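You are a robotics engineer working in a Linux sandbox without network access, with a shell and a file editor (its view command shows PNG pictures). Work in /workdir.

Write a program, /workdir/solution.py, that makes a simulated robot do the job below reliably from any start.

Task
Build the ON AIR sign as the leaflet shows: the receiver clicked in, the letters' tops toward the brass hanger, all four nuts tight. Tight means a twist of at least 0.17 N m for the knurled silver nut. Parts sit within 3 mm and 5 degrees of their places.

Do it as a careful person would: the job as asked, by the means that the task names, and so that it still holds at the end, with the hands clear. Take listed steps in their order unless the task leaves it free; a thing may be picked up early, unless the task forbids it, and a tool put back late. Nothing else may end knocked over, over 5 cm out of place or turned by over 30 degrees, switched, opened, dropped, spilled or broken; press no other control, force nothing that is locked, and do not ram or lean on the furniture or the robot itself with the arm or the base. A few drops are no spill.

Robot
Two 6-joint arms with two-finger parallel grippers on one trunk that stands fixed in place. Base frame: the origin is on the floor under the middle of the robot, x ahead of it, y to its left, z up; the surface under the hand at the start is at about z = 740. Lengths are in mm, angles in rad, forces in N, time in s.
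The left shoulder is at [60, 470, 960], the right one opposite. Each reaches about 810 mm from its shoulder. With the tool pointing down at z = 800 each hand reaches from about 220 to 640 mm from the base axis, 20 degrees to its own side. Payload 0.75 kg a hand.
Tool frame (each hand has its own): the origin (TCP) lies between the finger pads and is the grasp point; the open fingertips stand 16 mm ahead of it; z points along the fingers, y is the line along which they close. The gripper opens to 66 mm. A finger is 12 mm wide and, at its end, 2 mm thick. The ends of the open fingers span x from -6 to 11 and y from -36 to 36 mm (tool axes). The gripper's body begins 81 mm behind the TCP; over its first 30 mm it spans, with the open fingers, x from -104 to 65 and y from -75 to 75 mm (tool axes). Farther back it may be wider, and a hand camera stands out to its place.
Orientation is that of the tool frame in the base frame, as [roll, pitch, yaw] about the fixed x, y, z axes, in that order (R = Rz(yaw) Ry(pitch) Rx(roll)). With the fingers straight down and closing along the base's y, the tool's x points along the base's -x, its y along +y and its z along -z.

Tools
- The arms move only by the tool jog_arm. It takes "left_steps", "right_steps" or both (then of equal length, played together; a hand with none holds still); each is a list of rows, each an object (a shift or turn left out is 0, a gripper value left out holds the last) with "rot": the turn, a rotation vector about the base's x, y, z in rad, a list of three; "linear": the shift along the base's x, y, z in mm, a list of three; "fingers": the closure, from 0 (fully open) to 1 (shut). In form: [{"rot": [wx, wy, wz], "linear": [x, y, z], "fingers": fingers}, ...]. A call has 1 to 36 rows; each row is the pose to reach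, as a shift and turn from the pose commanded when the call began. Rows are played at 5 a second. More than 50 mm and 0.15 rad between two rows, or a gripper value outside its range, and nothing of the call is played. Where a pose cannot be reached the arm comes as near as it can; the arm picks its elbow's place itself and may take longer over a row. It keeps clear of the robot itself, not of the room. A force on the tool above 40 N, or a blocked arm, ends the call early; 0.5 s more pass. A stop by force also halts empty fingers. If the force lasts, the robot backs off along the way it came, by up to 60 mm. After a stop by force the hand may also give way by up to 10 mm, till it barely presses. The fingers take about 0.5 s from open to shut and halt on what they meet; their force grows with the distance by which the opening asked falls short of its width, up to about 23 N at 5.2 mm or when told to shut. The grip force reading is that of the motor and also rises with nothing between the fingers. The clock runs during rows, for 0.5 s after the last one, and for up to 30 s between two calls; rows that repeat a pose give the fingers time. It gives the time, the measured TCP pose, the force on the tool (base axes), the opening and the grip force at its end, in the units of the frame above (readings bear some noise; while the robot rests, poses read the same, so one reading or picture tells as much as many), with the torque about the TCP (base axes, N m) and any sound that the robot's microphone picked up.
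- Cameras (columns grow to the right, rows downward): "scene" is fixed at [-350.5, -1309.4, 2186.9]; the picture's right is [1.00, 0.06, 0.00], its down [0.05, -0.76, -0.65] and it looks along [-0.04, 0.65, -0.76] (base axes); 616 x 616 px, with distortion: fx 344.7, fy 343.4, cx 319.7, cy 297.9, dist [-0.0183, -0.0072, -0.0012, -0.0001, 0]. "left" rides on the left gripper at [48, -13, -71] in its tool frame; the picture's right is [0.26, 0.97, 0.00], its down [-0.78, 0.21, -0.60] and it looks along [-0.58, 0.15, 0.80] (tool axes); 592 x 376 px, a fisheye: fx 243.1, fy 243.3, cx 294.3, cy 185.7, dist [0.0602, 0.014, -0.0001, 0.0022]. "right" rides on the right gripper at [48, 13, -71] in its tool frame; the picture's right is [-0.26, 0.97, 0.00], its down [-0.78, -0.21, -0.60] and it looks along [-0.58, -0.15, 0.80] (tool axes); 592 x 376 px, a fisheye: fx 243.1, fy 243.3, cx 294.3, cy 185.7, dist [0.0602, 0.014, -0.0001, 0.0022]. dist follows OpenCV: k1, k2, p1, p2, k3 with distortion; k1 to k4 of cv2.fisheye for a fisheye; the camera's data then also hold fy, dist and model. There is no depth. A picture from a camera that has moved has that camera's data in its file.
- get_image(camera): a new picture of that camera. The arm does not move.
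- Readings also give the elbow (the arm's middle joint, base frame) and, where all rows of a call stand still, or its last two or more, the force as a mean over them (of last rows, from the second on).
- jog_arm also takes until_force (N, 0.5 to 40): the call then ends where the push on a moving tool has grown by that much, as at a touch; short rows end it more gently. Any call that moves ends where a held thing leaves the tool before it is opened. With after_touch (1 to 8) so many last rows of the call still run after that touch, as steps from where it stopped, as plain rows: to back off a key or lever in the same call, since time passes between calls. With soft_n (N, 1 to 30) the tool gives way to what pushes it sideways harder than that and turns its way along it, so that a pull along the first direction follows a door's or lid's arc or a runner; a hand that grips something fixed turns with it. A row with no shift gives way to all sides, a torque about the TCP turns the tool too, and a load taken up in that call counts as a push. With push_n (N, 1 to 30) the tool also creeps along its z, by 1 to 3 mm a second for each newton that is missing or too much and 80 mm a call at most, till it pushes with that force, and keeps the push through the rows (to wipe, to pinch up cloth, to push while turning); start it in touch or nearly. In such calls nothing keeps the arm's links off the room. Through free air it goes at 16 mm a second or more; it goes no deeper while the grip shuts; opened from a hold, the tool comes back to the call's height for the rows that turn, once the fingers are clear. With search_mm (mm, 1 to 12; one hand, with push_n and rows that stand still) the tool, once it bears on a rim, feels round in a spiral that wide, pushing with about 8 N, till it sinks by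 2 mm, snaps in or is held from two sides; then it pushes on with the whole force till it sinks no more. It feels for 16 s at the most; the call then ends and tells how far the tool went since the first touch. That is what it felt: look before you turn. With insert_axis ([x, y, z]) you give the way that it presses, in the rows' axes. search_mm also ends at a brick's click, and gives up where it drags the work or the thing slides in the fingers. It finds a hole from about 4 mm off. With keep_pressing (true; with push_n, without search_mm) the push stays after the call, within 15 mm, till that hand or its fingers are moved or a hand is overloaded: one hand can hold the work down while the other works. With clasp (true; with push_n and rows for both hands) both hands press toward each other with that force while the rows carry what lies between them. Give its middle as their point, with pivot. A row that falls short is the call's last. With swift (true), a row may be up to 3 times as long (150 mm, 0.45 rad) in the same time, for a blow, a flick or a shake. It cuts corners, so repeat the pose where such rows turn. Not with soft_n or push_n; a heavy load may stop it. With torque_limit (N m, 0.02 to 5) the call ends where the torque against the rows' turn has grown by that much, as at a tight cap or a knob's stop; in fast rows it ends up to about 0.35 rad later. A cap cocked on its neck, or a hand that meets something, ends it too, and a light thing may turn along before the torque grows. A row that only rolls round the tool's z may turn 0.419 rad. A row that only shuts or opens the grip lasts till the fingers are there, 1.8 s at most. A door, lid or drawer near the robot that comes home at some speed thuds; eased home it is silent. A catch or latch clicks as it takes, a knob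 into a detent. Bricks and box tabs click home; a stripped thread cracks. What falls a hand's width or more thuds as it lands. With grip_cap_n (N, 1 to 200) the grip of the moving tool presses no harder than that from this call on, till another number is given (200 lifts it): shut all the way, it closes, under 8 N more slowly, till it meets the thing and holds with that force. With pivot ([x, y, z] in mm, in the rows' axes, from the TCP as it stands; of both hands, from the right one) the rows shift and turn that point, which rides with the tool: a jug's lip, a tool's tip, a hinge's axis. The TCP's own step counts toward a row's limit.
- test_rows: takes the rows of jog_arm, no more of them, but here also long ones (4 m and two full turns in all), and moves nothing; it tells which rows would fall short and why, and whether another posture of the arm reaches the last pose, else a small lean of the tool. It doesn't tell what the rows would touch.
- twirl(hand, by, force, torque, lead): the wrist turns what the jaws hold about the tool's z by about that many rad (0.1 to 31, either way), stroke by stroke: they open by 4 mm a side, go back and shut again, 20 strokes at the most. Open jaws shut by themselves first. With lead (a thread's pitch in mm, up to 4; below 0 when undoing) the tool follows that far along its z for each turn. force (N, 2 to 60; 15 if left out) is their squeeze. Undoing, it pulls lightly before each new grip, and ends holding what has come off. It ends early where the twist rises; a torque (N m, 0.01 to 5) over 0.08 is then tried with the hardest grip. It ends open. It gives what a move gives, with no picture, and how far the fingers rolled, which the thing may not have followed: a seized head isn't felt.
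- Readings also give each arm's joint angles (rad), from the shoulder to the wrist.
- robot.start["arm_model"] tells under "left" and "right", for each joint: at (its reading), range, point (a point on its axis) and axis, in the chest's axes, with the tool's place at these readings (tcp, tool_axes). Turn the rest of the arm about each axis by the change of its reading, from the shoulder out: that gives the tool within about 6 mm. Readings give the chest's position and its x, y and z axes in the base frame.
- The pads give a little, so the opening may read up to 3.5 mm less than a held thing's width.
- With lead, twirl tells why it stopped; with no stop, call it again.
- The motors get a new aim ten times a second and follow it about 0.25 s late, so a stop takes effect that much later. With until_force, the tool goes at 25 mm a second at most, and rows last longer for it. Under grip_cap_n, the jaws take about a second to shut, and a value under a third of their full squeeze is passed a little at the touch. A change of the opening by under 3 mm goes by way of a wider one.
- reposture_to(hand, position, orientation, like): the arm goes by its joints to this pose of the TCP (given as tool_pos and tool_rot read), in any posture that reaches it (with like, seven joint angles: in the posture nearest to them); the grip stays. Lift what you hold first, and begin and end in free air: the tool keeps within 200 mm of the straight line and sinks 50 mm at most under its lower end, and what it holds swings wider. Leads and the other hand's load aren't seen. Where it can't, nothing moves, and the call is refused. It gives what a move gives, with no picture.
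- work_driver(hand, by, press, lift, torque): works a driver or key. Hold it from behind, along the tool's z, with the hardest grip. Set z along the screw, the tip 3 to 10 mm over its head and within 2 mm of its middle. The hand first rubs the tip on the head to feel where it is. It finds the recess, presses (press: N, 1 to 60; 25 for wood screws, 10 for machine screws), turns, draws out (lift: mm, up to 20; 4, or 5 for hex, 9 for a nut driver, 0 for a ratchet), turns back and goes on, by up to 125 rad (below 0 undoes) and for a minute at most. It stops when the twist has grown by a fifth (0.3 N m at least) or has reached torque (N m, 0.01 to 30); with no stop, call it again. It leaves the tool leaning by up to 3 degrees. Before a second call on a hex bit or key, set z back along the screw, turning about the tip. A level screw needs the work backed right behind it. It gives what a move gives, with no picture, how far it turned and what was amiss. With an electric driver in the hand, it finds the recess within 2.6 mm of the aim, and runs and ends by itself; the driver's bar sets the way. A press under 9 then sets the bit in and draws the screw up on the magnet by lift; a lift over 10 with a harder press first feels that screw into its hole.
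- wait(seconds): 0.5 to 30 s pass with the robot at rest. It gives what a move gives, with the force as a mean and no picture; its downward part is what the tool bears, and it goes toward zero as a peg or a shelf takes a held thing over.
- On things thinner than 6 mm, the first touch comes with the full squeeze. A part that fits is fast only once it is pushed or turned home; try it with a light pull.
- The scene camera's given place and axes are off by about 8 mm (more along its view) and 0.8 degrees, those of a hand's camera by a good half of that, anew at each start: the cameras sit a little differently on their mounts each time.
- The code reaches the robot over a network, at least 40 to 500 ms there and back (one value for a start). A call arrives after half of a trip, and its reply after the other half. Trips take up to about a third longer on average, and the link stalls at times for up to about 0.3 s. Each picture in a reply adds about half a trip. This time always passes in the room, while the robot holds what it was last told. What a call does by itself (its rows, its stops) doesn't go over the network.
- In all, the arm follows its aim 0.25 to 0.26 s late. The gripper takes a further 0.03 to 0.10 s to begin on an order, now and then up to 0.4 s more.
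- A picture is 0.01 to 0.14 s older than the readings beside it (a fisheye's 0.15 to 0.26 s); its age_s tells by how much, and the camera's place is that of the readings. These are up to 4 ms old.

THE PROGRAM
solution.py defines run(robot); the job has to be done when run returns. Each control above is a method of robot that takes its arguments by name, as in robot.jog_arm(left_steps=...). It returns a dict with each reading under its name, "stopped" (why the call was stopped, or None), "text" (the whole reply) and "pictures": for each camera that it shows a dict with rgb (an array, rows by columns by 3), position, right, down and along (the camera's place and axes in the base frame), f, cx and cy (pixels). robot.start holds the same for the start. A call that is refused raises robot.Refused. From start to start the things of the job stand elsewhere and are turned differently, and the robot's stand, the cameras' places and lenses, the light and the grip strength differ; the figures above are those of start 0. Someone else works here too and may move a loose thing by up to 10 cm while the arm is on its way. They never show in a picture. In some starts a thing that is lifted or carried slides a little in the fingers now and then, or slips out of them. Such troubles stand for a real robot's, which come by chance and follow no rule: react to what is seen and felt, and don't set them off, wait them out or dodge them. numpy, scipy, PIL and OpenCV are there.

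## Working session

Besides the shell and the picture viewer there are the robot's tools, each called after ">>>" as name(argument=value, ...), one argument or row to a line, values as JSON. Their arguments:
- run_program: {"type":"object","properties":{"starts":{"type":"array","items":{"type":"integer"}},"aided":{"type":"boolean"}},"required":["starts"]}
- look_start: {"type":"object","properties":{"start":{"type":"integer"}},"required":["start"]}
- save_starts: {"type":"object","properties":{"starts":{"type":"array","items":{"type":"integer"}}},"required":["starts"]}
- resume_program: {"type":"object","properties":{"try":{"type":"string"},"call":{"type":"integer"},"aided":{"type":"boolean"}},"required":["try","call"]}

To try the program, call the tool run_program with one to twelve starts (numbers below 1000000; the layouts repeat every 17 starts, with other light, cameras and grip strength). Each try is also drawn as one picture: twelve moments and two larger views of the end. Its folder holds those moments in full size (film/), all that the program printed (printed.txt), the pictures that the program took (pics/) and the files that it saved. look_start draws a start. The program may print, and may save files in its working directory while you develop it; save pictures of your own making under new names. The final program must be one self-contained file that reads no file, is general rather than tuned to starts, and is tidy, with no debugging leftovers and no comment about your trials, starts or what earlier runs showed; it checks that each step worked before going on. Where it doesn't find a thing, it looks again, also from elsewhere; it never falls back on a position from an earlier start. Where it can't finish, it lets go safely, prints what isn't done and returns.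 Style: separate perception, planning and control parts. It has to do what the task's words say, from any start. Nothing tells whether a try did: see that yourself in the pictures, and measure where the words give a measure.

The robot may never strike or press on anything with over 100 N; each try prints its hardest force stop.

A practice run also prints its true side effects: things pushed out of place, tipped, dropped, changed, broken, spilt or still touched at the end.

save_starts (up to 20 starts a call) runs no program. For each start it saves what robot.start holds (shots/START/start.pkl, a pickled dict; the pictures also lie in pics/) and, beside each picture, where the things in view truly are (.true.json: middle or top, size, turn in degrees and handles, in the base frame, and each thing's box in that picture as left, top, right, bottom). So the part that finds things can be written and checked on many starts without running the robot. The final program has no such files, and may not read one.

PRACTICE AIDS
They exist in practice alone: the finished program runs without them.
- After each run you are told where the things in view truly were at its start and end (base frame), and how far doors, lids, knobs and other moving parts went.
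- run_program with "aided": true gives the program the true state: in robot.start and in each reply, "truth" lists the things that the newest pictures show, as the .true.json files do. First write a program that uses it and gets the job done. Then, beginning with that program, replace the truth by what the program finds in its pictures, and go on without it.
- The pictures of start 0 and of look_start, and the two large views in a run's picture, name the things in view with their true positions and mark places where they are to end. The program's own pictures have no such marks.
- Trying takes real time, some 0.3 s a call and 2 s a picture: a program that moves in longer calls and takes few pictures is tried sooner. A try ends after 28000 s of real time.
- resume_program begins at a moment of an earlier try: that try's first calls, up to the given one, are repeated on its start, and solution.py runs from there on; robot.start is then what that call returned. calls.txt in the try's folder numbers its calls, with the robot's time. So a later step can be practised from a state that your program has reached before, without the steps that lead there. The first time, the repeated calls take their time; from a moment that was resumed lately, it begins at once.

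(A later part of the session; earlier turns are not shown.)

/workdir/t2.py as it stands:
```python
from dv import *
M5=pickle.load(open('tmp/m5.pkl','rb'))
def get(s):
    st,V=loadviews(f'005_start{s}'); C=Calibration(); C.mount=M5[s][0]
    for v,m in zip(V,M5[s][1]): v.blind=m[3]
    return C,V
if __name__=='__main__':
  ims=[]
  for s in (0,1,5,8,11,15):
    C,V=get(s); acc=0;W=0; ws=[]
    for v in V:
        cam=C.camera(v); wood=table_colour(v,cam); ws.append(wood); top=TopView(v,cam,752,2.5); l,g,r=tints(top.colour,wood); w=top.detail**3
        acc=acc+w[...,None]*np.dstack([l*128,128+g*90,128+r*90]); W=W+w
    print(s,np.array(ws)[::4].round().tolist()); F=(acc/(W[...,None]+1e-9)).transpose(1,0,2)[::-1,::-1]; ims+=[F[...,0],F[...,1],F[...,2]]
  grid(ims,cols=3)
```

```bash
cd /workdir && cat src/g_plan.py src/h_control.py src/dev.py
```

```text
# =====================================================================================
# Planning
# =====================================================================================

def corners(a, half, centre=(0, 0)):
    return carry(a, [(centre[0] + x * half[0], centre[1] + y * half[1], 0) for x, y in ((1, 1), (-1, 1), (-1, -1), (1, -1))])


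class Relief:
    """The height of whatever stands on the table, on a grid."""

    PITCH = 2.0
    SHAPE = (640, 320)

    def __init__(self, scene, board, without=()):
        self.height = np.full(self.SHAPE, TABLE, np.float32)
        if scene.clutter is not None:
            self.height += scene.clutter
        for rest in scene.rests:
            for half, centre in REST_BARS:
                self.box(rest, half, centre)
        for thing in scene.parts + list(scene.panels.values()):
            if thing not in without:
                self.add(thing.kind, thing.pose)
        if "board" not in without:
            self.add("board", board)
            for kind, stud in scene.fitted:
                self.add(kind, board @ seat_pose(kind, stud))

    @classmethod
    def cells(cls, points):
        cell = np.round((np.asarray(points)[..., :2] - BENCH[0]) / cls.PITCH).astype(np.int32)
        return np.clip(cell, 0, (cls.SHAPE[1] - 1, cls.SHAPE[0] - 1))

    def polygon(self, points, top):
        inside = cv2.fillConvexPoly(np.zeros(self.SHAPE, np.uint8), self.cells(points), 1)
        self.height[(inside > 0) & (self.height < top)] = top

    def box(self, a, half, centre=(0, 0), above=0.0):
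        points = corners(a, half, centre)
        self.polygon(points, points[:, 2].max() + above)

    def disc(self, centre, radius):
        self.polygon(edge_circle(centre, radius, ANY, 16)[:, :3], centre[2])

    def add(self, kind, a):
        if kind in ROUND:
            self.disc(a[:3, 3], RADIUS[kind])
        elif kind == "receiver":
            self.box(a, RECEIVER)
        elif kind == "frame":
            for sign in (-1, 1):
                self.box(a, (PANEL[0], 14), (0, 61 * sign))
                self.box(a, (14, PANEL[1]), (86 * sign, 0))
        elif kind == "plate":
            self.box(a, PANEL)
            self.box(a, (62, 55), above=13)
        else:
            self.box(a, PANEL)
            self.box(a @ pose([0, 0, -11]), (14, 12), (0, 87))
            self.box(a, SOCKET_OUTER, SOCKET_AT, SOCKET_HEIGHT)
            for stud in STUDS:
                self.disc(carry(a, np.r_[stud, STUD_HEIGHT]), STUD_RADIUS)

    @functools.lru_cache(maxsize=8)
    def widened(self, margin):
        size = 2 * int(round(margin / self.PITCH)) + 1
        return cv2.dilate(self.height, cv2.getStructuringElement(cv2.MORPH_ELLIPSE, (size, size)))

    def clearance(self, points, margin):
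        """How far the lowest of these points lies above what is within `margin` of it."""
        cell = self.cells(points)
        return float((points[:, 2] - self.widened(margin)[cell[:, 1], cell[:, 0]]).min())


REST_BARS = [((6, 85), (53, 0)), ((6, 85), (-53, 0)), ((53, 6), (0, 0))]


@functools.lru_cache(maxsize=None)
def gripper_points(gap):
    points = []
    for side, hull in itertools.product((-1, 1), FINGER_HULLS[:2]):
        ends = np.array(hull, float)
        ends[:, 1] = side * (ends[:, 1] + gap / 2)
        points += [np.linspace(a, b, int(norm(a - b) / 4) + 2) for a, b in itertools.combinations(ends, 2)]
    for low, high in (((-104, -75, -111), (65, 75, -81)), ((28, -36, -85), (66, 36, -62))):
        grid = np.stack(np.meshgrid(*[np.linspace(a, b, int((b - a) / 9) + 2) for a, b in zip(low, high)]), -1)
        points.append(grid.reshape(-1, 3))
    return np.vstack(points)


def load_points(kind, held):
    """Points on the underside of a held thing, in the tool's axes."""
    if kind in ("frame", "plate"):
        flat = [(x, y, -SHEET) for x in np.linspace(-100, 100, 21) for y in np.linspace(-75, 75, 16)]
        return carry(held, flat)
    rim = edge_circle(-HEIGHT[kind] * UP, RADIUS[kind], ANY, 16)[:, :3]
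    return carry(held, np.vstack([rim, -HEIGHT[kind] * UP]))


@dataclass
class Grasp:
    hand: str
    tool: np.ndarray
    opening: float
    width: float
    cost: float = 0.0


class Planner:
    """Chooses grasps, places and paths."""

    EASY_REACH, FULL_REACH = 520.0, 590.0
    LEANS = (0.0, 0.15, 0.3, 0.45, 0.58, 0.68, 0.76)
    YAWS = np.arange(24) * np.pi / 12
    # Where the pads take a part: along the tool's x, and the fingertips' height over the part's foot.
    PINCH = {"long": (2.5, 10.0), "short": (2.5, 3.5), "nut": (0.0, 4.5), "receiver": (2.5, 8.0)}

    def __init__(self, calibration, scene):
        self.calibration, self.scene = calibration, scene

    def relief(self, *without):
        return Relief(self.scene, self.calibration.board(), without)

    def distance(self, hand, xy):
        return norm(np.asarray(xy)[..., :2] - self.calibration.kinematics[hand].shoulder[:2], axis=-1)

    def strain(self, hand, tool, rises=(0.0,)):
        """How awkward a pose is for an arm, also when raised by each of `rises`; infinite where out of reach."""
        kinematics, worst = self.calibration.kinematics[hand], 0.0
        for rise in rises:
            q = self.calibration.joints(hand, raised(tool, rise))
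            stretch = norm(tool[:3, 3] + rise * UP - kinematics.HAND * tool[:3, 2] - kinematics.shoulder)
            if not kinematics.allows(q) or stretch > self.FULL_REACH + (6 if rise else 0):
                return np.inf
            worst = max(worst, (max(0.0, stretch - self.EASY_REACH) / 45) ** 2 + 0.08 * q[5] ** 2 + q[3] ** 2)
        return worst

    @staticmethod
    def crowding(relief, tool, opening):
        """0 where the open gripper has ample room in this pose, infinite where it has none."""
        points = carry(tool, gripper_points(round(opening)))
        for margin, cost in ((12, 0.0), (8, 0.7), (4, 2.5), (2, 6.0)):
            if relief.clearance(points, margin) > 1.0:
                return cost
        return np.inf

    def part_tool(self, kind, xy, foot, yaw, lean):
        """The tool's pose for a part whose foot is at this height."""
        along, tips = self.PINCH[kind]
        tips = tips if lean == 0 else min(tips, 3.0 + 0.5 * (HEIGHT[kind] - 14))
        pad = pose([along if lean == 0 else 2.5, 0, 10.0])
        height = foot + tips + (FINGERTIP - 10) * np.cos(lean) + 6.5 * np.sin(lean)
        return tool_pose([xy[0], xy[1], height], yaw, lean) @ inverse(pad)

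    def part_grasps(self, hand, part, lean, relief, crosswise=False):
        """The ways to take a small part from the table with this hand and lean, best first."""
        if part.kind == "receiver":
            ways = [(yaw_of(part.pose) + k * np.pi / 2, 2 * RECEIVER[1 - k % 2]) for k in range(0, 4, 1 if crosswise else 2)]
        else:
            ways = [(yaw, 2 * RADIUS[part.kind]) for yaw in self.YAWS]
        grasps = []
        for yaw, width in ways:
            tool = self.part_tool(part.kind, part.xy, part.pose[2, 3] - HEIGHT[part.kind], yaw, lean)
            strain = self.strain(hand, tool, (0, 70))
            if np.isfinite(strain):
                cost, room = min((self.crowding(relief, tool, width + room) + extra, room) for room, extra in ((18, 0), (11, 1)))
                if np.isfinite(cost):
                    grasps.append(Grasp(hand, tool, width + room, width, cost + strain))
        return sorted(grasps, key=lambda grasp: grasp.cost)

    def path(self, hand, start, goal, points, relief):
        """Tool poses from start to goal: up, across above everything, and down."""
        ends = [self.calibration.joints(hand, tool) for tool in (start, goal)]
        shares = np.linspace(0, 1, 25)
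        across = [self.calibration.tool(hand, ends[0] + share * (ends[1] - ends[0])) for share in shares]
        across = [raised(tool, start[2, 3] + share * (goal[2, 3] - start[2, 3]) - tool[2, 3]) for tool, share in zip(across, shares)]
        lowest = np.array([tool[2, 3] + 14 - relief.clearance(carry(tool, points), 16) for tool in across])
        if all(tool[2, 3] >= low for tool, low in zip(across, lowest)):
            return across
        level = max(lowest.max(), min(start[2, 3], goal[2, 3]))
        return [start] + [raised(tool, max(0.0, level - tool[2, 3])) for tool in across] + [goal]


# =====================================================================================
# Control
# =====================================================================================

class Trouble(Exception):
    """A step did not work out."""


@dataclass
class Slack:
    """How far a tool may be from its goal."""
    shift: float
    height: float
    lean: float
    yaw: float


class Arms:
    """Moves the arms in true poses, making up for their calibrated errors and their joints' friction."""

    def __init__(self, robot, calibration):
        self.robot, self.calibration = robot, calibration
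        self.q, self.reading, self._blind = {}, None, {}
        self.lag = {hand: np.zeros(6) for hand in HANDS}
        self._read(robot.start)
        self.nominal_mount = {hand: inverse(calibration.kinematics[hand].forward(self.q[hand]))
                              @ self._camera_pose(robot.start["pictures"][hand]) for hand in HANDS}
        calibration.mount = dict(self.nominal_mount)

    @staticmethod
    def _camera_pose(picture):
        axes = Rotation.from_matrix(np.c_[picture["right"], picture["down"], picture["along"]]).as_matrix()
        return pose(picture["position"], axes)

    def _read(self, reply):
        self.reading = reply
        for hand in HANDS:
            axes = Rotation.from_euler("xyz", reply[hand + "_tool_rot"]).as_matrix()
            q = self.calibration.kinematics[hand].backward(pose(reply[hand + "_tool_pos"], axes))
            self.q[hand] = np.delete(reply[hand + "_joint angles"], 2) if q is None else q
        return reply

    def tool(self, hand):
        return self.calibration.tool(hand, self.q[hand])

    def gap(self, hand):
        return self.reading[hand + "_finger_gap"]

    def look(self, hand):
        picture = self.robot.get_image(camera=hand)["pictures"][hand]
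        q = self.calibration.kinematics[hand].backward(self._camera_pose(picture) @ inverse(self.nominal_mount[hand]))
        self.q[hand] = self.q[hand] if q is None else q
        image = cv2.GaussianBlur(np.asarray(picture["rgb"], np.float32), (0, 0), 0.7)
        return self.prepare(View(hand, self.q[hand], self.gap(hand), Lens(picture), image))

    def prepare(self, view):
        mount = self.calibration.mount[view.hand]
        key = (round(view.gap), mount.tobytes())
        if key not in self._blind:
            self._blind[key] = view.lens.blind(mount, view.gap)
        view.blind = self._blind[key]
        view.wood = table_colour(view, self.calibration.camera(view))
        return view

    def _sag(self, hand, q):
        """How far the joints' commands lie from their readings by gravity, and by friction on top of that."""
        kinematics = self.calibration.kinematics[hand]
        reach = norm((carry(kinematics.forward(q), -kinematics.HAND * UP) - kinematics.shoulder)[:2]) / 500
        return (np.array([0.0, 0.005 - 0.0256 * reach, -0.013, -0.001, 0.004, 0.005]),
                np.array([0.0035, 0.0139 * reach - 0.001, 0.0075, 0.0025, 0.0025, 0.0048]))

    def _jog(self, hand, rows, opening=None, **options):
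        if opening is not None:
            rows = [dict(row, fingers=float(np.clip(1 - opening / OPEN, 0, 1))) for row in rows]
        reply = self._read(self.robot.jog_arm(**{hand + "_steps": rows}, **options))
        if reply["stopped"] or "push_n" in options:
            self.lag[hand] = -self._sag(hand, self.q[hand])[0]
        if reply["stopped"] or options or "ound" in reply["text"]:
            trace("jog", hand, options, self.tool(hand)[:3, 3], reply[hand + "_wrist_force"], self.gap(hand), said(reply))
        return reply

    def _play(self, hand, aims, opening=None, trust=0.5, **options):
        """Aims the joints at these readings, a row each. `trust`: the share of a miss that is taken for lag."""
        kinematics = self.calibration.kinematics[hand]
        origin = kinematics.forward(self.q[hand] + self._sag(hand, self.q[hand])[0] + self.lag[hand])
        commands = [kinematics.forward(q + self._sag(hand, q)[0]) for q in aims]
        rows = [{"linear": (command[:3, 3] - origin[:3, 3]).tolist(),
                 "rot": rotvec(command[:3, :3] @ origin[:3, :3].T).tolist()} for command in commands]
        reply = self._jog(hand, rows, opening, **options)
        if not reply["stopped"]:
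            self.lag[hand] = trust * np.clip(aims[-1] - self.q[hand], -0.06, 0.06)
        return reply

    def _through(self, hand, targets, opening=None, trust=0.5, **options):
        """Leads each joint by its friction while it moves, and leaves it unloaded at the end."""
        aims, previous, lead = [], self.q[hand], np.zeros(6)
        for q in targets:
            moving = np.abs(q - previous) > 0.0007
            lead = np.where(moving, np.sign(q - previous), lead)
            previous = np.where(moving, q, previous)
            aims.append(q + lead * self._sag(hand, q)[1])
        aims += [aims[-1], aims[-1], targets[-1]]
        while aims:
            count = 30 if len(aims) > 36 else 36
            batch, aims = aims[:count], aims[count:]
            reply = self._play(hand, batch, opening, 1.0 if aims else trust, **options)
            if reply["stopped"]:
                break
        return reply

    def follow(self, hand, path, pace=36.0, opening=None, **options):
        """Moves along these tool poses, `pace` mm a row at the most. Gives the last reply."""
        lengths = [max(norm(step[:3]), norm(step[3:]) * 320, 1e-6) for step in map(step_between, path, path[1:])]
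        marks = np.r_[0, np.cumsum(lengths)]
        count = int(np.ceil(marks[-1] / pace))
        strides = np.r_[0.35, 0.8, np.ones(count - 2), 0.8, 0.35, 0.1] if count > 2 else np.ones(count)
        targets = []
        for mark in np.cumsum(strides) / strides.sum() * marks[-1]:
            i = min(np.searchsorted(marks, mark) - 1, len(lengths) - 1)
            targets.append(self.calibration.joints(hand, blend(path[i], path[i + 1], (mark - marks[i]) / lengths[i])))
        if any(q is None for q in targets):
            raise Trouble("a pose was out of reach")
        reply = self._through(hand, targets, opening, **options)
        trace("moved", hand, path[-1][:3, 3], "by", float(marks[-1]), "miss", self.tool(hand)[:3, 3] - path[-1][:3, 3], np.degrees(step_between(path[-1], self.tool(hand))[3:]))
        return reply

    def move(self, hand, goal, pace=20.0, **options):
        return self.follow(hand, [self.tool(hand), goal], pace, **options)

    def _corrections(self, hand, goal, point, slack):
        """The joint changes that bring a point on the tool to its place; joints that are near enough rest."""
        q, aim = self.q[hand], self.calibration.joints(hand, goal)
        if aim is None:
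            raise Trouble("a pose was out of reach")
        slopes = self.calibration.kinematics[hand].slopes(q, point)
        change = np.where(np.abs(aim - q) > slack.lean, aim - q, 0.0)
        free = [0, 1, 2, 5]
        change[free] = 0
        miss = np.r_[carry(goal, point) - carry(self.tool(hand), point), rotvec(goal[:3, :3] @ self.tool(hand)[:3, :3].T)[2]]
        change[free] = np.linalg.solve(slopes[:, free], miss - slopes @ change)
        if abs(change[5]) < slack.yaw:
            change[5] = 0
            change[:3] = np.linalg.solve(slopes[:3, :3], miss[:3] - slopes[:3, 3:] @ change[3:])
        dip = slopes[:3, 1] / norm(slopes[:3, 1])
        if abs(change[0]) * norm(slopes[:3, 0]) < slack.shift:
            change[0] = 0
        if abs(change[2]) * norm(np.cross(slopes[:3, 2], dip)) < slack.shift:
            change[2] = 0
        change[1] = (miss[2] - np.delete(slopes[2] * change, 1).sum()) / slopes[2, 1]
        if abs(change[1] * slopes[2, 1]) < slack.height:
            change[1] = 0
        return change

    def settle(self, hand, goal, slack, point=(0, 0, 0), tries=6):
        """Nudges the joints one by one till the tool is there. Gives the number of nudges."""
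        for nudges in range(tries):
            change, before = self._corrections(hand, goal, point, slack), self.q[hand]
            if not change.any():
                return nudges
            self._through(hand, [before + change * share for share in (0.6, 1.0)])
            trace("nudge", 1000 * change, 1000 * (self.q[hand] - before), carry(self.tool(hand), point) - carry(goal, point))
        return tries

    def dip_line(self, hand, point):
        """The way that a point on the tool goes for each mm that the shoulder alone lowers it."""
        slope = self.calibration.kinematics[hand].slopes(self.q[hand], point)[:3, 1]
        return slope / -slope[2]

    def dip(self, hand, depth, point):
        """Lowers the tool by the shoulder joint alone, which keeps it to its line within a fraction of a mm."""
        slope = self.calibration.kinematics[hand].slopes(self.q[hand], point)[2, 1]
        change = -depth / slope * np.eye(6)[1]
        self._through(hand, [self.q[hand] + share * change for share in np.linspace(0.1, 1, 5)], trust=1.0)

    def set_opening(self, hand, opening, **options):
        return self._jog(hand, [{}] * 3, opening, **options)

    def press(self, hand, force, rows=3, **options):
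        """Presses along the fingers with this force."""
        return self._jog(hand, [{}] * rows, push_n=force, **options)

    def twirl(self, hand, **options):
        reply = self._read(self.robot.twirl(hand=hand, **options))
        self.lag[hand] = np.zeros(6)
        trace("twirl", options, self.tool(hand)[:3, 3], said(reply))
        return reply



class Recorder:
    def __init__(self, robot):
        self.robot, self.start, self.Refused, self.log = robot, robot.start, robot.Refused, []

    def __getattr__(self, name):
        def call(**k):
            try:
                r = getattr(self.robot, name)(**k)
            except self.Refused as e:
                self.log.append((name, k, {'refused': str(e)})); raise
            self.log.append((name, k, r)); return r
        return call


_run = run


def run(robot):
    import pickle
    rec = Recorder(robot)
    globals()['REC'] = rec
    try:
        _run(rec)
    finally:
        pickle.dump((rec.start, rec.log), open('log.pkl', 'wb'))
        if TRACE: open('trace.txt', 'w').write('\n'.join(TRACE))


TRACE = []


def trace(*a):
    np.set_printoptions(precision=2, suppress=True, linewidth=220)
    TRACE.append('%d ' % len(REC.log) + ' '.join('%.2f' % x if isinstance(x, float) else str(x) for x in a))


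def said(r):
    import re
    return ' | '.join(l for l in r['text'].split('\n') if not re.match('(left|right)[_ ]|chest|t: ', l))
```

```bash
cd /workdir && cat x2.py x3.py dv.py lg.py t7.py t11.py t10.py; ls runs
```

```text
class Job:
    SURVEY=[(280,400,930,0,-.15,66),(290,230,930,0,-.1,66),(290,60,930,0,-.1,66),(400,40,920,-.9,.0,66),(380,100,900,-.2,.1,33),(470,70,920,-.5,.3,66),(540,230,930,-.2,.3,66),(480,230,930,-1.4,.1,66),(530,400,930,0,.1,66),(410,400,930,0,0,66)]
    def __init__(s,robot):
        s.cal=Calibration(); s.scene=Scene(); s.arms=Arms(robot,s.cal); s.plan=Planner(s.cal,s.scene); s.load={h:None for h in HANDS}
    def travel(s,h,goal,opening=None,pace=36.,without=()):
        pts=gripper_points(round(max(s.arms.gap(h),opening or 0)))
        if s.load[h] is not None: pts=np.vstack([pts,load_points(s.load[h].kind,s.load[h].pose)])
        return s.arms.follow(h,s.plan.path(h,s.arms.tool(h),goal,pts,s.plan.relief(*without)),pace,opening)
    def park(s,h): s.travel(h,tool_pose([280,400 if h=='left' else -400,930],0,-.15),66)
    def survey(s):
        V=[]
        for h in HANDS: s.park(h)
        for h,g in (('left',1),('right',-1)):
            for x,y,z,yaw,lean,f in s.SURVEY:
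                s.travel(h,tool_pose([x,y*g,z],yaw*g,lean),f); V.append(s.arms.look(h))
            s.cal.mount[h],share=fit_mount([v for v in V if v.hand==h],s.arms.nominal_mount[h])
        for v in V: s.arms.prepare(v)
        trace(calibrate_on_board(V,s.cal))
        s.scene.parts=[p for p in spot_small_parts(V,s.cal) if p.weight>.15]
        for k in ('frame','plate'): s.scene.panels[k]=spot_panel(V,s.cal,k)
    def pick(s,h,part):
        a=s.arms; g=s.plan.part_grasps(h,part,0,s.plan.relief(part))[0]; rel=pose(-part.pose[:3,3])@g.tool
        for rise,op,span in ((60,66,10),(HEIGHT[part.kind]+8,g.opening,4)):
            goal=raised(pose(part.pose[:3,3])@rel,rise)
            s.travel(h,goal,op) if rise==60 else a.move(h,goal,opening=op)
            v=a.look(h); p=refit_part(v,s.cal.camera(v),part,span)
            if p is not None: part.pose=p
        goal=pose(part.pose[:3,3])@rel
        a.move(h,goal,8); a.settle(h,goal,1.2,2); v=a.look(h); p=refit_part(v,s.cal.camera(v),part,3)
        if p is not None: part.pose=p
        a.set_opening(h,0); trace('grip',a.gap(h),a.reading[h+'_finger_force'])
        held=inverse(a.tool(h))@part.pose; held[1,3]=0; s.scene.parts.remove(part); s.load[h]=Thing(part.kind,held)
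        a.move(h,raised(a.tool(h),35),12); s.measure(h,a.look(h))
    def measure(s,h,v):
        p=measure_held(v,s.cal.mount[h],s.load[h].kind,s.load[h].pose)
        if p is not None: s.load[h].pose=p
    def pick_panel(s,h,kind,grip,opening):
        a=s.arms; th=s.scene.panels[kind]
        for rise in (90,30):
            goal=raised(th.pose@grip,rise); s.travel(h,goal,66) if rise==90 else a.move(h,goal,opening=opening)
            v=a.look(h); f=refit_panel(v,s.cal.camera(v),kind,th.pose,6)
            if f is not None: th.pose=f.pose
        goal=th.pose@grip; a.move(h,goal,8); a.settle(h,goal,1.,2); a.look(h)
        a.set_opening(h,0); trace('grip',a.gap(h),a.reading[h+'_finger_force'])
        s.load[h]=Thing(kind,inverse(a.tool(h))@th.pose); del s.scene.panels[kind]; s.measure(h,a.look(h))
        a.move(h,raised(a.tool(h),45),8); s.measure(h,a.look(h))
    def align(s,h,stud,spin,above):
        a=s.arms; L=s.load[h]; seat=seat_pose(L.kind,stud)@pose(axes=rot_z(spin))
        s.travel(h,s.cal.board()@raised(seat,above+12)@inverse(L.pose),pace=20 if L.kind in('frame','plate') else 36)
        for i in range(6):
            v=a.look(h); s.measure(h,v); B=track_board(v,s.cal,s.scene,L.pose if L.kind=='frame' else None)
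            if B is None: B=s.cal.board()
            want=B@raised(seat,above); foot=pose([0,0,-HEIGHT[L.kind]]); e=step_between(want@foot,a.tool(h)@L.pose@foot); trace('align',e[:3],np.degrees(e[3:]))
            goal=want@inverse(L.pose)
            if i and norm(e[:2])<.7 and abs(e[2])<2.5 and (L.kind not in('frame','plate') or norm(e[3:])<.008): break
            a.move(h,goal); a.settle(h,goal,.7,2)
        return goal
    def spin_for(s,h,stud):
        L=s.load[h]; B=s.cal.board(); c=[]
        for sp in (np.arange(24)*np.pi/12 if L.kind in ROUND else (0,np.pi) if L.kind!='plate' else (0,)):
            T=B@seat_pose(L.kind,stud)@pose(axes=rot_z(sp))@inverse(L.pose); k=s.plan.strain(h,T,(0,60))
            if stud is not None: k+=3*norm((B[:3,:3].T@-T[:3,0])[:2]-[0,np.sign(STUDS[stud][1])])
            c.append((k,sp))
        trace('spin',min(c)); return min(c)[1]
    def fit(s,h,stud):
        a=s.arms; L=s.load[h]; k=L.kind; entry=(SOCKET_HEIGHT if k=='receiver' else STUD_HEIGHT)-(SEAT[k]-HEIGHT[k])
        goal=s.align(h,stud,s.spin_for(h,stud),entry+4); seat=raised(goal,-entry-4)
        def left(): return float(a.tool(h)[2,3]-seat[2,3])
        a.move(h,raised(goal,-min(entry+4,12) if k!='nut' else -6),3,until_force=10); trace('LEFT',k,left(),'entry',entry); a.look(h)
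        if k=='receiver' or (left()>entry-3 and k!='nut'):
            a.press(h,20 if k=='receiver' else 10,search_mm=4); trace('LEFT',k,left()); a.look(h)
        if k=='nut':
            a.press(h,5); trace('LEFT',k,left()); a.look(h)
            for i in range(3):
                r=a.twirl(h,by=20,lead=1.0,torque=.25); trace('LEFT',k,left()); a.look(h)
                if r['stopped']: break
        elif k!='receiver':
            t=a.tool(h); a.move(h,raised(t,-left()-1),6,until_force=12); trace('LEFT',k,left()); a.look(h)
        a.set_opening(h,a.gap(h)+(12 if k!='nut' else 0)); s.load[h]=None; s.scene.fitted.add((k,stud))
        a.move(h,raised(a.tool(h),left()*-1+entry+40),12); a.set_opening(h,66); track_board(a.look(h),s.cal,s.scene)
    def drag(s,h,grip,opening,motion):
        a=s.arms
        for rise in (75,25):
            goal=raised(s.cal.board()@grip,rise); s.travel(h,goal,66) if rise==75 else a.move(h,goal,opening=opening)
            B=track_board(a.look(h),s.cal,s.scene)
        goal=B@grip; a.move(h,goal,8); a.settle(h,goal,1.,2); a.set_opening(h,0); trace('grip',a.gap(h)); a.look(h)
        t=a.tool(h); a.move(h,motion@t,8); a.look(h); mv=a.tool(h)@inverse(t); a.set_opening(h,opening); a.move(h,raised(a.tool(h),85),opening=opening)
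        s.cal.set_board(mv@s.cal.board(),10,.2); a.set_opening(h,66); track_board(a.look(h),s.cal,s.scene)
def run(robot):
    j=Job(robot); j.survey(); trace('SURVEYED'); B=j.cal.board(); P=j.plan
    near=lambda xy:min(HANDS,key=lambda h:P.distance(h,xy))
    def best(h,kind): return min([p for p in j.scene.loose(kind) if P.part_grasps(h,p,0,P.relief(p))],key=lambda p:P.distance(h,p.xy))
    def act(h):
        o=[x for x in HANDS if x!=h][0]
        if abs(j.arms.tool(o)[1,3])<330: j.park(o)
    rc=j.scene.loose('receiver')[0]; so=carry(B,np.r_[SOCKET_AT,0]); h=near(so)
    j.pick(h,rc); j.fit(h,None)
    for stud in sorted(range(4),key=lambda i:min(P.distance(h,carry(B,np.r_[STUDS[i],0])) for h in HANDS))[:2]:
        h=near(carry(B,np.r_[STUDS[stud],0])); act(h); j.pick(h,best(h,'long')); j.fit(h,stud)
    act('left'); F=j.scene.panels['frame']
    c=[pose([0,61*sy,-2.5])@tool_pose([0,0,0],yaw)@pose([-2.5,0,-9]) for sy in(-1,1) for yaw in(0,np.pi)]
    j.pick_panel('left','frame',min(c,key=lambda g:P.strain('left',F.pose@g)),46); j.fit('left',None)
    act('right'); F=j.scene.panels['plate']
    c=[pose([0,-13,2])@tool_pose([0,0,0],yaw)@pose([-2.5,0,-FINGERTIP]) for yaw in(np.pi/2,-np.pi/2)]
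    j.pick_panel('right','plate',min(c,key=lambda g:P.strain('right',F.pose@g)+P.strain('right',B@seat_pose('plate')@g)),17); j.fit('right',None)
class Job:
    SURVEY=[(280,400,930,0,-.15,66),(290,230,930,0,-.1,66),(290,60,930,0,-.1,66),(400,40,920,-.9,.0,66),(380,100,900,-.2,.1,33),(470,70,920,-.5,.3,66),(540,230,930,-.2,.3,66),(480,230,930,-1.4,.1,66),(530,400,930,0,.1,66),(410,400,930,0,0,66)]
    def __init__(s,robot):
        s.cal=Calibration(); s.scene=Scene(); s.arms=Arms(robot,s.cal); s.plan=Planner(s.cal,s.scene); s.load={h:None for h in HANDS}
    def travel(s,h,goal,opening=None,pace=36.,without=()):
        pts=gripper_points(round(max(s.arms.gap(h),opening or 0)))
        if s.load[h] is not None: pts=np.vstack([pts,load_points(s.load[h].kind,s.load[h].pose)])
        return s.arms.follow(h,s.plan.path(h,s.arms.tool(h),goal,pts,s.plan.relief(*without)),pace,opening)
    def park(s,h): s.travel(h,tool_pose([280,400 if h=='left' else -400,930],0,-.15),66)
    def survey(s):
        V=[]
        for h in HANDS: s.park(h)
        for h,g in (('left',1),('right',-1)):
            for x,y,z,yaw,lean,f in s.SURVEY:
                s.travel(h,tool_pose([x,y*g,z],yaw*g,lean),f); V.append(s.arms.look(h))
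            s.cal.mount[h],share=fit_mount([v for v in V if v.hand==h],s.arms.nominal_mount[h])
        for v in V: s.arms.prepare(v)
        trace(calibrate_on_board(V,s.cal))
        s.scene.parts=[p for p in spot_small_parts(V,s.cal) if p.weight>.15]
        for k in ('frame','plate'): s.scene.panels[k]=spot_panel(V,s.cal,k)
    def pick(s,h,part):
        a=s.arms; g=s.plan.part_grasps(h,part,0,s.plan.relief(part))[0]; rel=pose(-part.pose[:3,3])@g.tool
        for rise,op,span in ((60,66,10),(HEIGHT[part.kind]+8,g.opening,4)):
            goal=raised(pose(part.pose[:3,3])@rel,rise)
            s.travel(h,goal,op) if rise==60 else a.move(h,goal,opening=op)
            v=a.look(h); p=refit_part(v,s.cal.camera(v),part,span)
            if p is not None: part.pose=p
        goal=pose(part.pose[:3,3])@rel
        a.move(h,goal,8); a.settle(h,goal,Slack(.8,1,.02,.03)); v=a.look(h); p=refit_part(v,s.cal.camera(v),part,3)
        if p is not None: part.pose=p
        a.set_opening(h,0); trace('grip',a.gap(h),a.reading[h+'_finger_force'])
        held=inverse(a.tool(h))@part.pose; held[1,3]=0; s.scene.parts.remove(part); s.load[h]=Thing(part.kind,held)
        a.move(h,raised(a.tool(h),35),12); s.measure(h,a.look(h))
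    def measure(s,h,v):
        p=measure_held(v,s.cal.mount[h],s.load[h].kind,s.load[h].pose)
        if p is not None: s.load[h].pose=p
    def pick_panel(s,h,kind,grip,opening):
        a=s.arms; th=s.scene.panels[kind]
        for rise in (90,30):
            goal=raised(th.pose@grip,rise); s.travel(h,goal,66) if rise==90 else a.move(h,goal,opening=opening)
            v=a.look(h); f=refit_panel(v,s.cal.camera(v),kind,th.pose,6)
            if f is not None: th.pose=f.pose
        goal=th.pose@grip; a.move(h,goal,8); a.settle(h,goal,Slack(.8,1,.015,.01)); a.look(h)
        a.set_opening(h,0); trace('grip',a.gap(h),a.reading[h+'_finger_force'])
        s.load[h]=Thing(kind,inverse(a.tool(h))@th.pose); del s.scene.panels[kind]; s.measure(h,a.look(h))
        a.move(h,raised(a.tool(h),45),8); s.measure(h,a.look(h))
    def spin_for(s,h,stud):
        L=s.load[h]; B=s.cal.board(); c=[]
        for sp in (np.arange(24)*np.pi/12 if L.kind in ROUND else (0,np.pi) if L.kind!='plate' else (0,)):
            T=B@seat_pose(L.kind,stud)@pose(axes=rot_z(sp))@inverse(L.pose); k=s.plan.strain(h,T,(0,60))
            if stud is not None: k+=3*norm((B[:3,:3].T@-T[:3,0])[:2]-[0,np.sign(STUDS[stud][1])])
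            c.append((k,sp))
        trace('spin',min(c)); return min(c)[1]
    def sight(s,h):
        a=s.arms; L=s.load[h]; v=a.look(h); s.measure(h,v); B=track_board(v,s.cal,s.scene,L.pose if L.kind=='frame' else None)
        return s.cal.board() if B is None else B
    def trials(s,h,stud,n,scatter):
        a=s.arms; L=s.load[h]; k=L.kind; entry=(SOCKET_HEIGHT if k=='receiver' else STUD_HEIGHT)-(SEAT[k]-HEIGHT[k])
        seat=raised(seat_pose(k,stud)@pose(axes=rot_z(s.spin_for(h,stud))),entry); foot=pose([0,0,-HEIGHT[k]])
        s.travel(h,s.cal.board()@raised(seat,20)@inverse(L.pose),pace=20 if k in('frame','plate') else 36)
        slack=Slack(.35,1.2,.012,.02 if k in ROUND else .008 if k=='receiver' else .003); rng=np.random.default_rng(int(a.reading['t']*10))
        B=s.sight(h); a.move(h,B@raised(seat,5)@inverse(L.pose))
        for i in range(n):
            off=rng.uniform(-scatter,scatter,2)*(i<n-1)
            for t in range(4):
                B=s.sight(h); pt=(L.pose@foot)[:3,3]; line=a.dip_line(h,pt)
                goal=pose(-3*line)@B@seat@pose([*off,0])@inverse(L.pose)
                if a.settle(h,goal,slack,pt)==0: break
            p=a.tool(h)@L.pose@foot; p0=pose((p[2,3]-(B@seat@foot)[2,3])*line)@p; e=step_between(B@seat@foot,p0); hgt=p[2,3]-(B@seat@foot)[2,3]
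            a.dip(h,hgt+7,pt); e2=step_between(B@seat@foot,a.tool(h)@L.pose@foot); F=a.reading[h+'_wrist_force']
            old=L.pose; B2=s.sight(h); e3=step_between(B2@seat@foot,a.tool(h)@L.pose@foot)
            R=(inverse(B@seat)@a.tool(h))[:3,:3].T
            trace('TRIAL',k,h,t,'aim',(R@e[:3])[:2],'yaw %.2f'%np.degrees(e[5]),'h %.1f'%hgt,'sank %.1f %.1f'%(-e2[2],-e3[2]),'end',(R@e3[:3])[:2],'Fz',F[2],'board',step_between(B,B2)[:2],'slip',step_between(old,L.pose)[:3],np.degrees(step_between(old,L.pose)[3:]))
            if i<n-1: a.dip(h,-(4-e2[2]),pt)
        return B2@raised(seat,-entry)@inverse(L.pose)
    def release(s,h,stud,room=12):
        a=s.arms; k=s.load[h].kind
        a.set_opening(h,a.gap(h)+room); s.load[h]=None; s.scene.fitted.add((k,stud)); t=a.tool(h)
        a.move(h,raised(t,850-t[2,3]),12); a.set_opening(h,66); track_board(a.look(h),s.cal,s.scene)
def run(robot):
    j=Job(robot); j.survey(); trace('SURVEYED'); B=j.cal.board(); P=j.plan; a=j.arms
    near=lambda xy:min(HANDS,key=lambda h:P.distance(h,xy))
    def best(h,kind): return min([p for p in j.scene.loose(kind) if P.part_grasps(h,p,0,P.relief(p))],key=lambda p:P.distance(h,p.xy))
    def act(h):
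        o=[x for x in HANDS if x!=h][0]
        if abs(j.arms.tool(o)[1,3])<330: j.park(o)
    rc=j.scene.loose('receiver')[0]; so=carry(B,np.r_[SOCKET_AT,0]); h=near(so)
    j.pick(h,rc); g=j.trials(h,None,8,1.3)
    for f in (8,16,28): a.press(h,f,8); trace('LEFT',f,a.tool(h)[2,3]-g[2,3]); a.look(h)
    j.release(h,None)
    for n,stud in enumerate(sorted(range(4),key=lambda i:min(P.distance(h,carry(B,np.r_[STUDS[i],0])) for h in HANDS))[:2]):
        h=near(carry(B,np.r_[STUDS[stud],0])); act(h); j.pick(h,best(h,('long','short')[n])); g=j.trials(h,stud,8,1.8)
        if a.tool(h)[2,3]-g[2,3]>(52,22)[n]: a.press(h,10,search_mm=4)
        a.move(h,raised(g,-30*n-2),8); j.release(h,stud)
        if n==0: nut=h,stud
    h,stud=nut; act(h); j.pick(h,best(h,'nut')); g=j.trials(h,stud,5,1.5)
    a.press(h,5); trace('LEFT',a.tool(h)[2,3]-g[2,3]); a.look(h)
    for i in range(3):
        r=a.twirl(h,by=20,lead=1.0,torque=.25); trace('LEFT',a.tool(h)[2,3]-g[2,3]); a.look(h)
    j.release(h,stud,0)
import pickle,json,glob,sys,time
for f in sorted(glob.glob('/workdir/src/[a-z]_*.py')): exec(compile(open(f).read(),f,'exec'))
np.set_printoptions(precision=2,suppress=True,linewidth=220)
def trace(*a): pass
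def grid(ims,out='tmp/a.png',cols=2,scale=1,rot=False):
    ims=[cv2.resize(np.ascontiguousarray(np.clip(i[::-1,::-1] if rot else i,0,255).astype(np.uint8)),None,fx=scale,fy=scale,interpolation=cv2.INTER_CUBIC) for i in ims]
    ims=[np.dstack([i]*3) if i.ndim==2 else i for i in ims]
    h=max(i.shape[0] for i in ims); w=max(i.shape[1] for i in ims)
    M=np.zeros(((len(ims)+cols-1)//cols*h,cols*w,3),np.uint8)
    for k,i in enumerate(ims):
        M[k//cols*h:k//cols*h+i.shape[0],k%cols*w:k%cols*w+i.shape[1]]=i
        cv2.putText(M,str(k),(k%cols*w+3,k//cols*h+14),0,0.5,(255,255,0),1)
    cv2.imwrite(out,M[:,:,::-1])
def mkview(h,r,p): return View(h,np.array(r[h+'_joint angles'])[[0,1,3,4,5,6]],r[h+'_finger_gap'],Lens(p),cv2.GaussianBlur(p['rgb'].astype(np.float32),(0,0),.7))
def nominal(st,h):
    p=st['pictures'][h]; return inverse(pose(st[h+'_tool_pos'],Rotation.from_euler('xyz',st[h+'_tool_rot']).as_matrix()))@pose(p['position'],np.c_[p['right'],p['down'],p['along']])
def loadviews(run):
    st,log=pickle.load(open(f'runs/{run}/log.pkl','rb')); last=st; V=[]
    for i,(n,k,r) in enumerate(log):
        if 'left_tool_pos' in r: last=r
        if n=='get_image' and k['camera']!='scene': v=mkview(k['camera'],last,r['pictures'][k['camera']]); v.i=i; v.truth=r.get('truth'); V.append(v)
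    return st,V
KIND={'studded back board':'board','gold frame':'frame','lettered clear plate':'plate','long silver spacer':'long','short black spacer':'short','white receiver':'receiver','knurled silver nut':'nut'}
def truth(s):
    s%=17; T=[]
    for h in ('scene','left','right'):
        for t in json.load(open(f'shots/{s}/pics/000_{h}.true.json'))['things']:
            if t['name'] in KIND and not any(u['name']==t['name'] and np.hypot(*np.subtract(u['centre'],t['centre'])[:2])<3 for u in T): T.append(t)
    T=[(KIND[t['name']],np.array(t['centre'],float),np.radians(t['yaw'])) for t in T]
    T+={2:[('long',np.array([560.,-166,752]),0)],12:[('short',np.array([429.,348,747]),0)],13:[('short',np.array([548.,-88,747]),0)]}.get(s,[])
    return [(k,c-(rot_z(y)@[0,12,0] if k=='board' else 0),y) for k,c,y in T]
def overlay(v,cam,items,scale=2,gamma=.8):
    im=cv2.resize((255*(v.image/255.)**gamma).astype(np.uint8),None,fx=scale,fy=scale,interpolation=cv2.INTER_CUBIC)
    for outline,T in items:
        seen=inverse(cam)@T; E=outline(inverse(seen)[:3,3]); f=find_edges(v,seen,E,2)
        if f is None: continue
        uv=v.lens.project(carry(seen,f[0])); r=((f[1]-uv)*f[2]).sum(1)
        for u,w,e in zip(uv,f[3],r): cv2.circle(im,tuple(int(round(a)) for a in (u+.5)*scale-.5),1,(0,220,0) if w>0 and abs(e)<.8 else (255,0,255),-1)
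    return im
import pickle,sys,re
def load(run): return pickle.load(open(f'/workdir/runs/{run}/log.pkl','rb'))
if __name__=='__main__':
    st,log=load(sys.argv[1])
    for i in map(int,sys.argv[2:]):
        n,k,r=log[i-1]; k={a:(b if 'steps' not in a else (len(b),b[-1])) for a,b in k.items()}
        print(i,n,k); print('   ',{a:b for a,b in r.items() if not re.match('left_|right_|chest|truth|pictures|text',a)}); print('   ',' | '.join(l for l in r['text'].split('\n') if not re.match('(left|right)_(tool|joint|elbow)|chest',l)))
from dv import *
import sys
def crops(run,ids,box=(220,110,380,270)):
    st,V=loadviews(run)
    return [(255*(v.image[box[1]:box[3],box[0]:box[2]]/255)**.75) for v in V if v.i+1 in ids]
if __name__=='__main__':
    ims=crops('006_start6',[89,92,110,112,126,129,150,155],(215,80,375,240))
    st,V=loadviews('006_start23'); print([v.i+1 for v in V])
    ims+=crops('006_start23',[114,116,160,162],(215,80,375,240))
    grid(ims,cols=4,scale=2.4,rot=True)
from dv import *
def mounts(run):
    st,V=loadviews(run); M={}
    for h in HANDS: M[h]=fit_mount([v for v in V[:20] if v.hand==h],nominal(st,h))[0]
    for v in V: v.blind=v.lens.blind(M[v.hand],v.gap) if v.i>42 else None
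    return V,M
if __name__=='__main__':
  ims=[]
  for run,ids in (('006_start6',[92,94,98,110,129,131,139,150]),('006_start23',[99,103,111,136,139,155])):
    V,M=mounts(run)
    for v in V:
        if v.i+1 in ids:
            g=pose([3,0,0.5],np.diag([-1.,1,-1])); o=functools.partial(held_round_outline,kind='long')
            f=fit_outline([(v,M[v.hand],o)],g,spread(2,1.5,.012,.03),(8,5,3,2,2))
            print(run,v.i+1,v.hand,f.shown,round(f.share,2),f.pose[:3,3],np.degrees(step_between(g,f.pose)[3:]),np.sqrt(np.diag(np.linalg.inv(f.firmness[:3,:3]))))
            ims.append(overlay(v,M[v.hand],[(o,f.pose)],3)[300:690,690:1080])
  grid(ims,cols=4,rot=True)
from dv import *
for s in range(17):
    T=truth(s); g={k:(c,y) for k,c,y in T}
    print(s,' '.join('%s (%d,%d,%d) %d'%(k,*g[k][0],np.degrees(g[k][1])) for k in ('board','frame','plate','receiver')))
002_start0
003_start10
003_start16
003_start3
003_start6
004_start10
004_start6
005_start0
005_start1
005_start11
005_start12
005_start13
005_start15
005_start2
005_start4
005_start5
005_start7
005_start8
005_start9
006_start23
006_start6
007_start23
007_start40
007_start57
007_start6
```

View /workdir/tmp/lay.png

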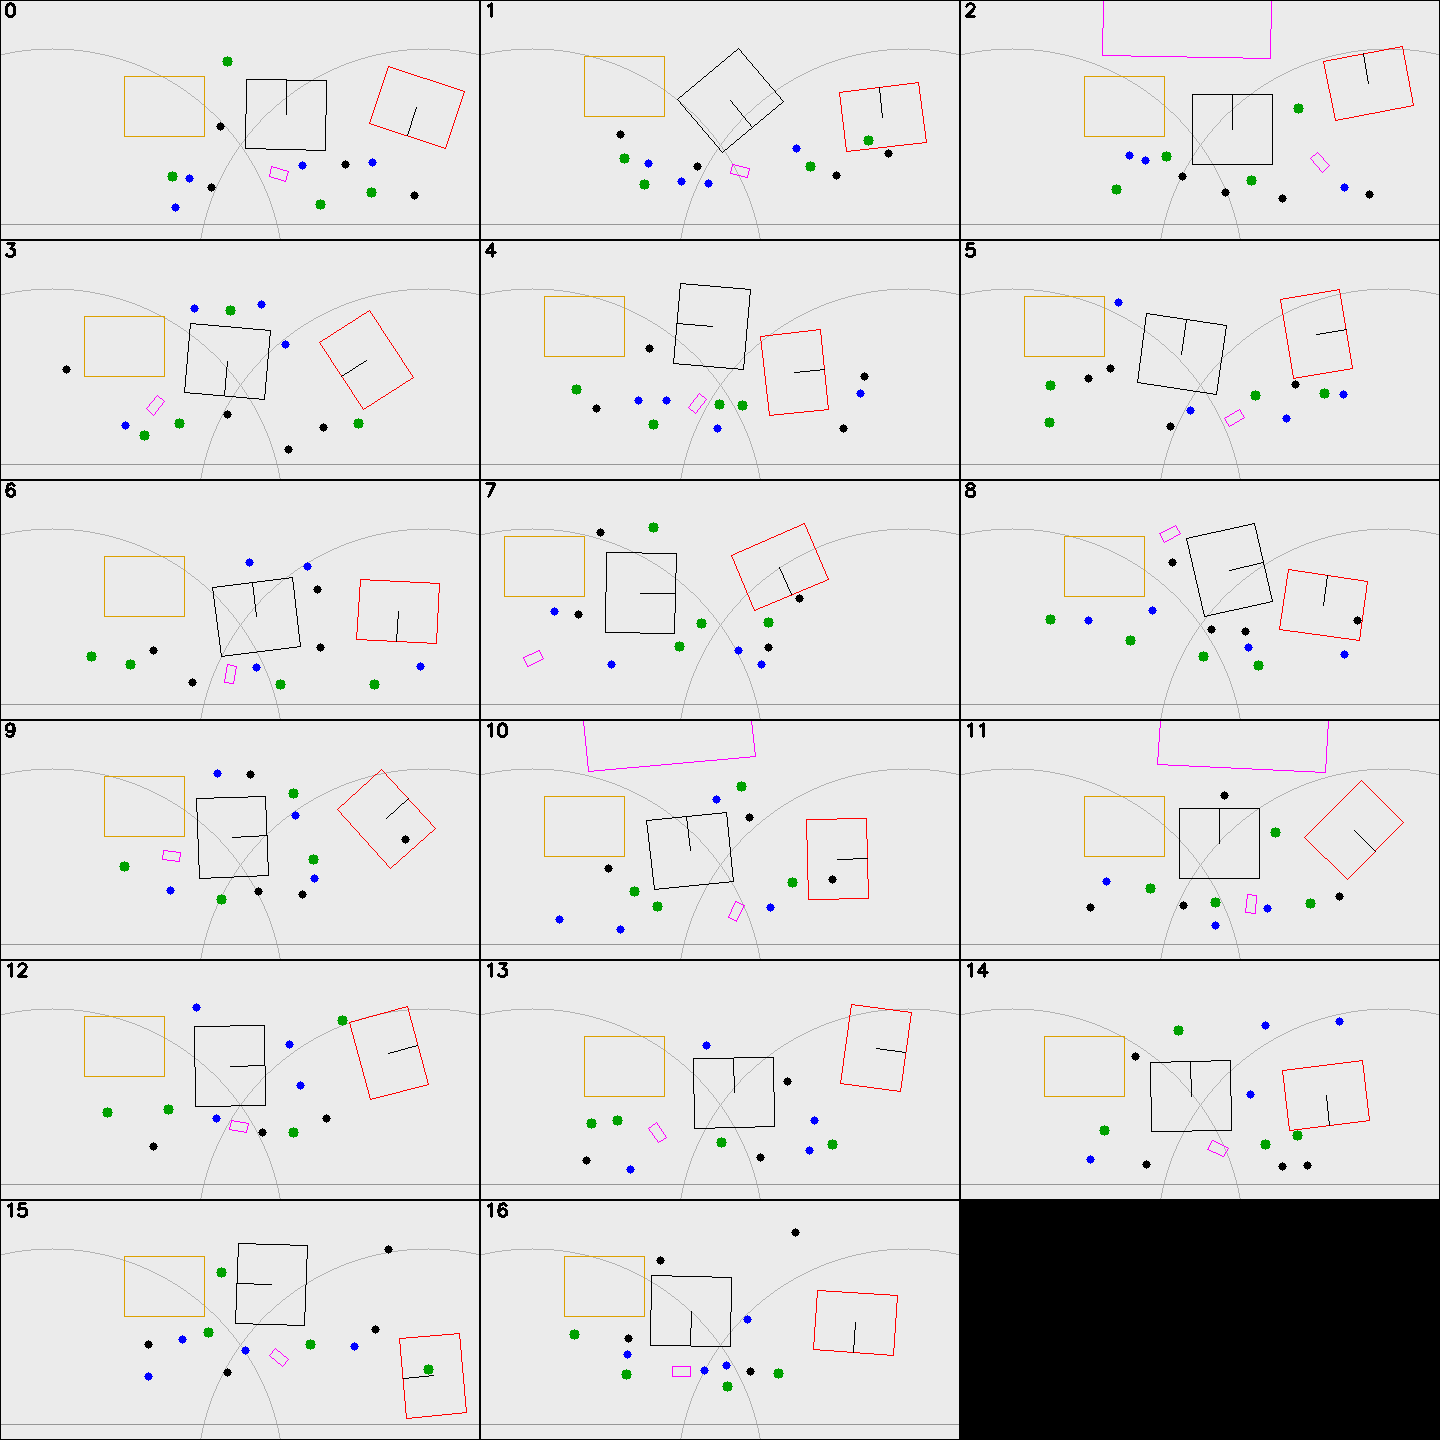

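View /workdir/start0/pics/000_scene.png

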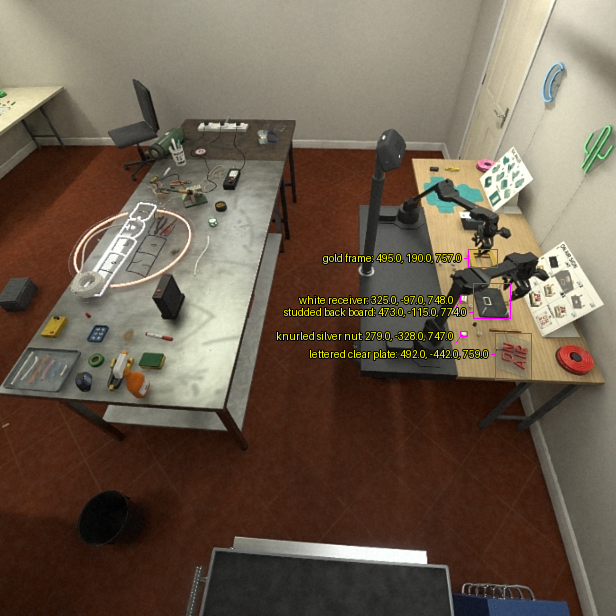

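```bash
cd /workdir && cat t4.py t5.py; ls tmp | head -50; python t10.py; cat runs/007_start6/printed.txt | head; tail -3 runs/007_start6/calls.txt; ls runs/007_start6
```

```text
from t2 import *
C5=pickle.load(open('tmp/c5.pkl','rb'))
def getc(s):
    C,V=get(s); C.state,C.covariance=C5[s]
    for v in V: v.wood=table_colour(v,C.camera(v))
    T=truth(s); b=[t for t in T if t[0]=='board'][0]; G=C.board()@inverse(level_pose(b[1],752,b[2]))
    return C,V,[(k,carry(G,c),y+yaw_of(G)) for k,c,y in T]
if __name__=='__main__':
  rng=np.random.default_rng(0); ims={k:[] for k in ROUND+('receiver',)}
  for s in sorted(M5):
    C,V,T=getc(s)
    for k,c,y in T:
        if k in ims:
            for v in V:
                top=TopView(v,C.camera(v),TABLE+HEIGHT[k],.8,(c[:2]-30,c[:2]+29.9))
                if top.detail[20:55,20:55].min()>.5: ims[k].append(top.colour)
  print({k:len(v) for k,v in ims.items()})
  grid([ims[k][i] for k,n in zip(ims,(80,60,60,20)) for i in rng.permutation(len(ims[k]))[:n]],cols=20)
from t4 import *
import dv
for s in sorted(M5):
    C,V,T=getc(s); t0=time.time(); P=spot_small_parts(V,C); t1=time.time()-t0; ok=[];bad=[];used=set()
    for p in P:
        m=[i for i,(k,c,y) in enumerate(T) if k==p.kind and norm(c[:2]-p.xy)<8]
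        if m: used.add(m[0]); ok.append((round(p.weight,2),round(norm(T[m[0]][1][:2]-p.xy),1)))
        else: bad.append((p.kind,p.xy.round().tolist(),round(p.weight,2)))
    print(s,round(t1,1),'minw',sorted(float(o[0]) for o in ok)[:3],'maxerr',max(o[1] for o in ok),'MISS',[(k,c[:2].round().tolist()) for i,(k,c,y) in enumerate(T) if i not in used and k in RADIUS],'FALSE',[(a,b,float(c)) for a,b,c in bad])
    L=[]; dv.trace=lambda *a:L.append(round(a[3],2)); o=[]
    for kind in ('frame','plate'):
        p=spot_panel(V,C,kind); k,c,y=[t for t in T if t[0]==kind][0]
        o+=[None] if p is None else [(p.pose[:3,3]-c).round(1),np.degrees([wrapped(yaw_of(p.pose)-y,np.pi if kind=='frame' else 2*np.pi),lean_of(p.pose)]).round(1)]
    print('      ',*o,L)
004_start10.png
004_start6.png
D.npy
a.png
all.pkl
b.png
bv.pkl
bv2.pkl
c5.pkl
jd.pkl
lay.png
m0.png
m1.png
m2.png
m3.png
m5.pkl
mounts.pkl
pv.pkl
0 board (461,-114,774) -91 frame (495,190,757) -90 plate (492,-442,759) 72 receiver (325,-97,748) -106
1 board (518,-18,774) 130 frame (545,240,757) -90 plate (467,-407,759) -83 receiver (333,-50,748) -103
2 board (425,-80,774) -90 frame (495,190,757) -90 plate (552,-422,761) -79 receiver (354,-300,748) 41
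3 board (468,30,774) 85 frame (495,290,757) -90 plate (460,-316,762) 33 receiver (347,211,748) -40
4 board (541,8,774) -5 frame (545,340,757) -90 plate (428,-187,759) -174 receiver (352,56,748) 141
5 board (463,47,774) -98 frame (545,340,757) -90 plate (525,-291,759) -171 receiver (315,-86,748) 119
6 board (406,-43,774) -83 frame (495,240,757) -90 plate (432,-396,759) 87 receiver (274,24,748) -11
7 board (477,209,774) 179 frame (545,440,757) -90 plate (542,-149,762) 113 receiver (314,466,748) 116
8 board (532,-62,774) -167 frame (545,240,757) -90 plate (447,-309,762) -98 receiver (626,75,748) -61
9 board (466,30,774) -178 frame (545,240,757) -90 plate (513,-366,762) -138 receiver (420,171,748) -96
10 board (421,72,774) -84 frame (495,340,757) -90 plate (412,-294,760) -179 receiver (281,-41,748) -26
11 board (439,-49,774) -90 frame (495,190,757) -90 plate (485,-386,762) 135 receiver (300,-128,748) -4
12 board (494,36,774) -179 frame (545,290,757) -90 plate (527,-372,757) -165 receiver (344,2,748) -101
13 board (416,-35,774) -89 frame (495,240,757) -90 plate (540,-390,759) 172 receiver (328,156,748) 33
14 board (407,21,774) -89 frame (495,290,757) -90 plate (421,-315,762) 97 receiver (288,-45,748) -115
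15 board (548,-90,774) -2 frame (545,190,757) -90 plate (321,-483,761) 5 receiver (366,-98,748) 49
16 board (493,71,774) 89 frame (545,290,757) -90 plate (453,-338,759) 86 receiver (331,97,748) -90
798 1402.5 s jog_arm
799 1404.1 s jog_arm
800 1404.3 s get_image
calls.txt
film
film.png
log.pkl
pics
printed.txt
solution.py
trace.txt
```

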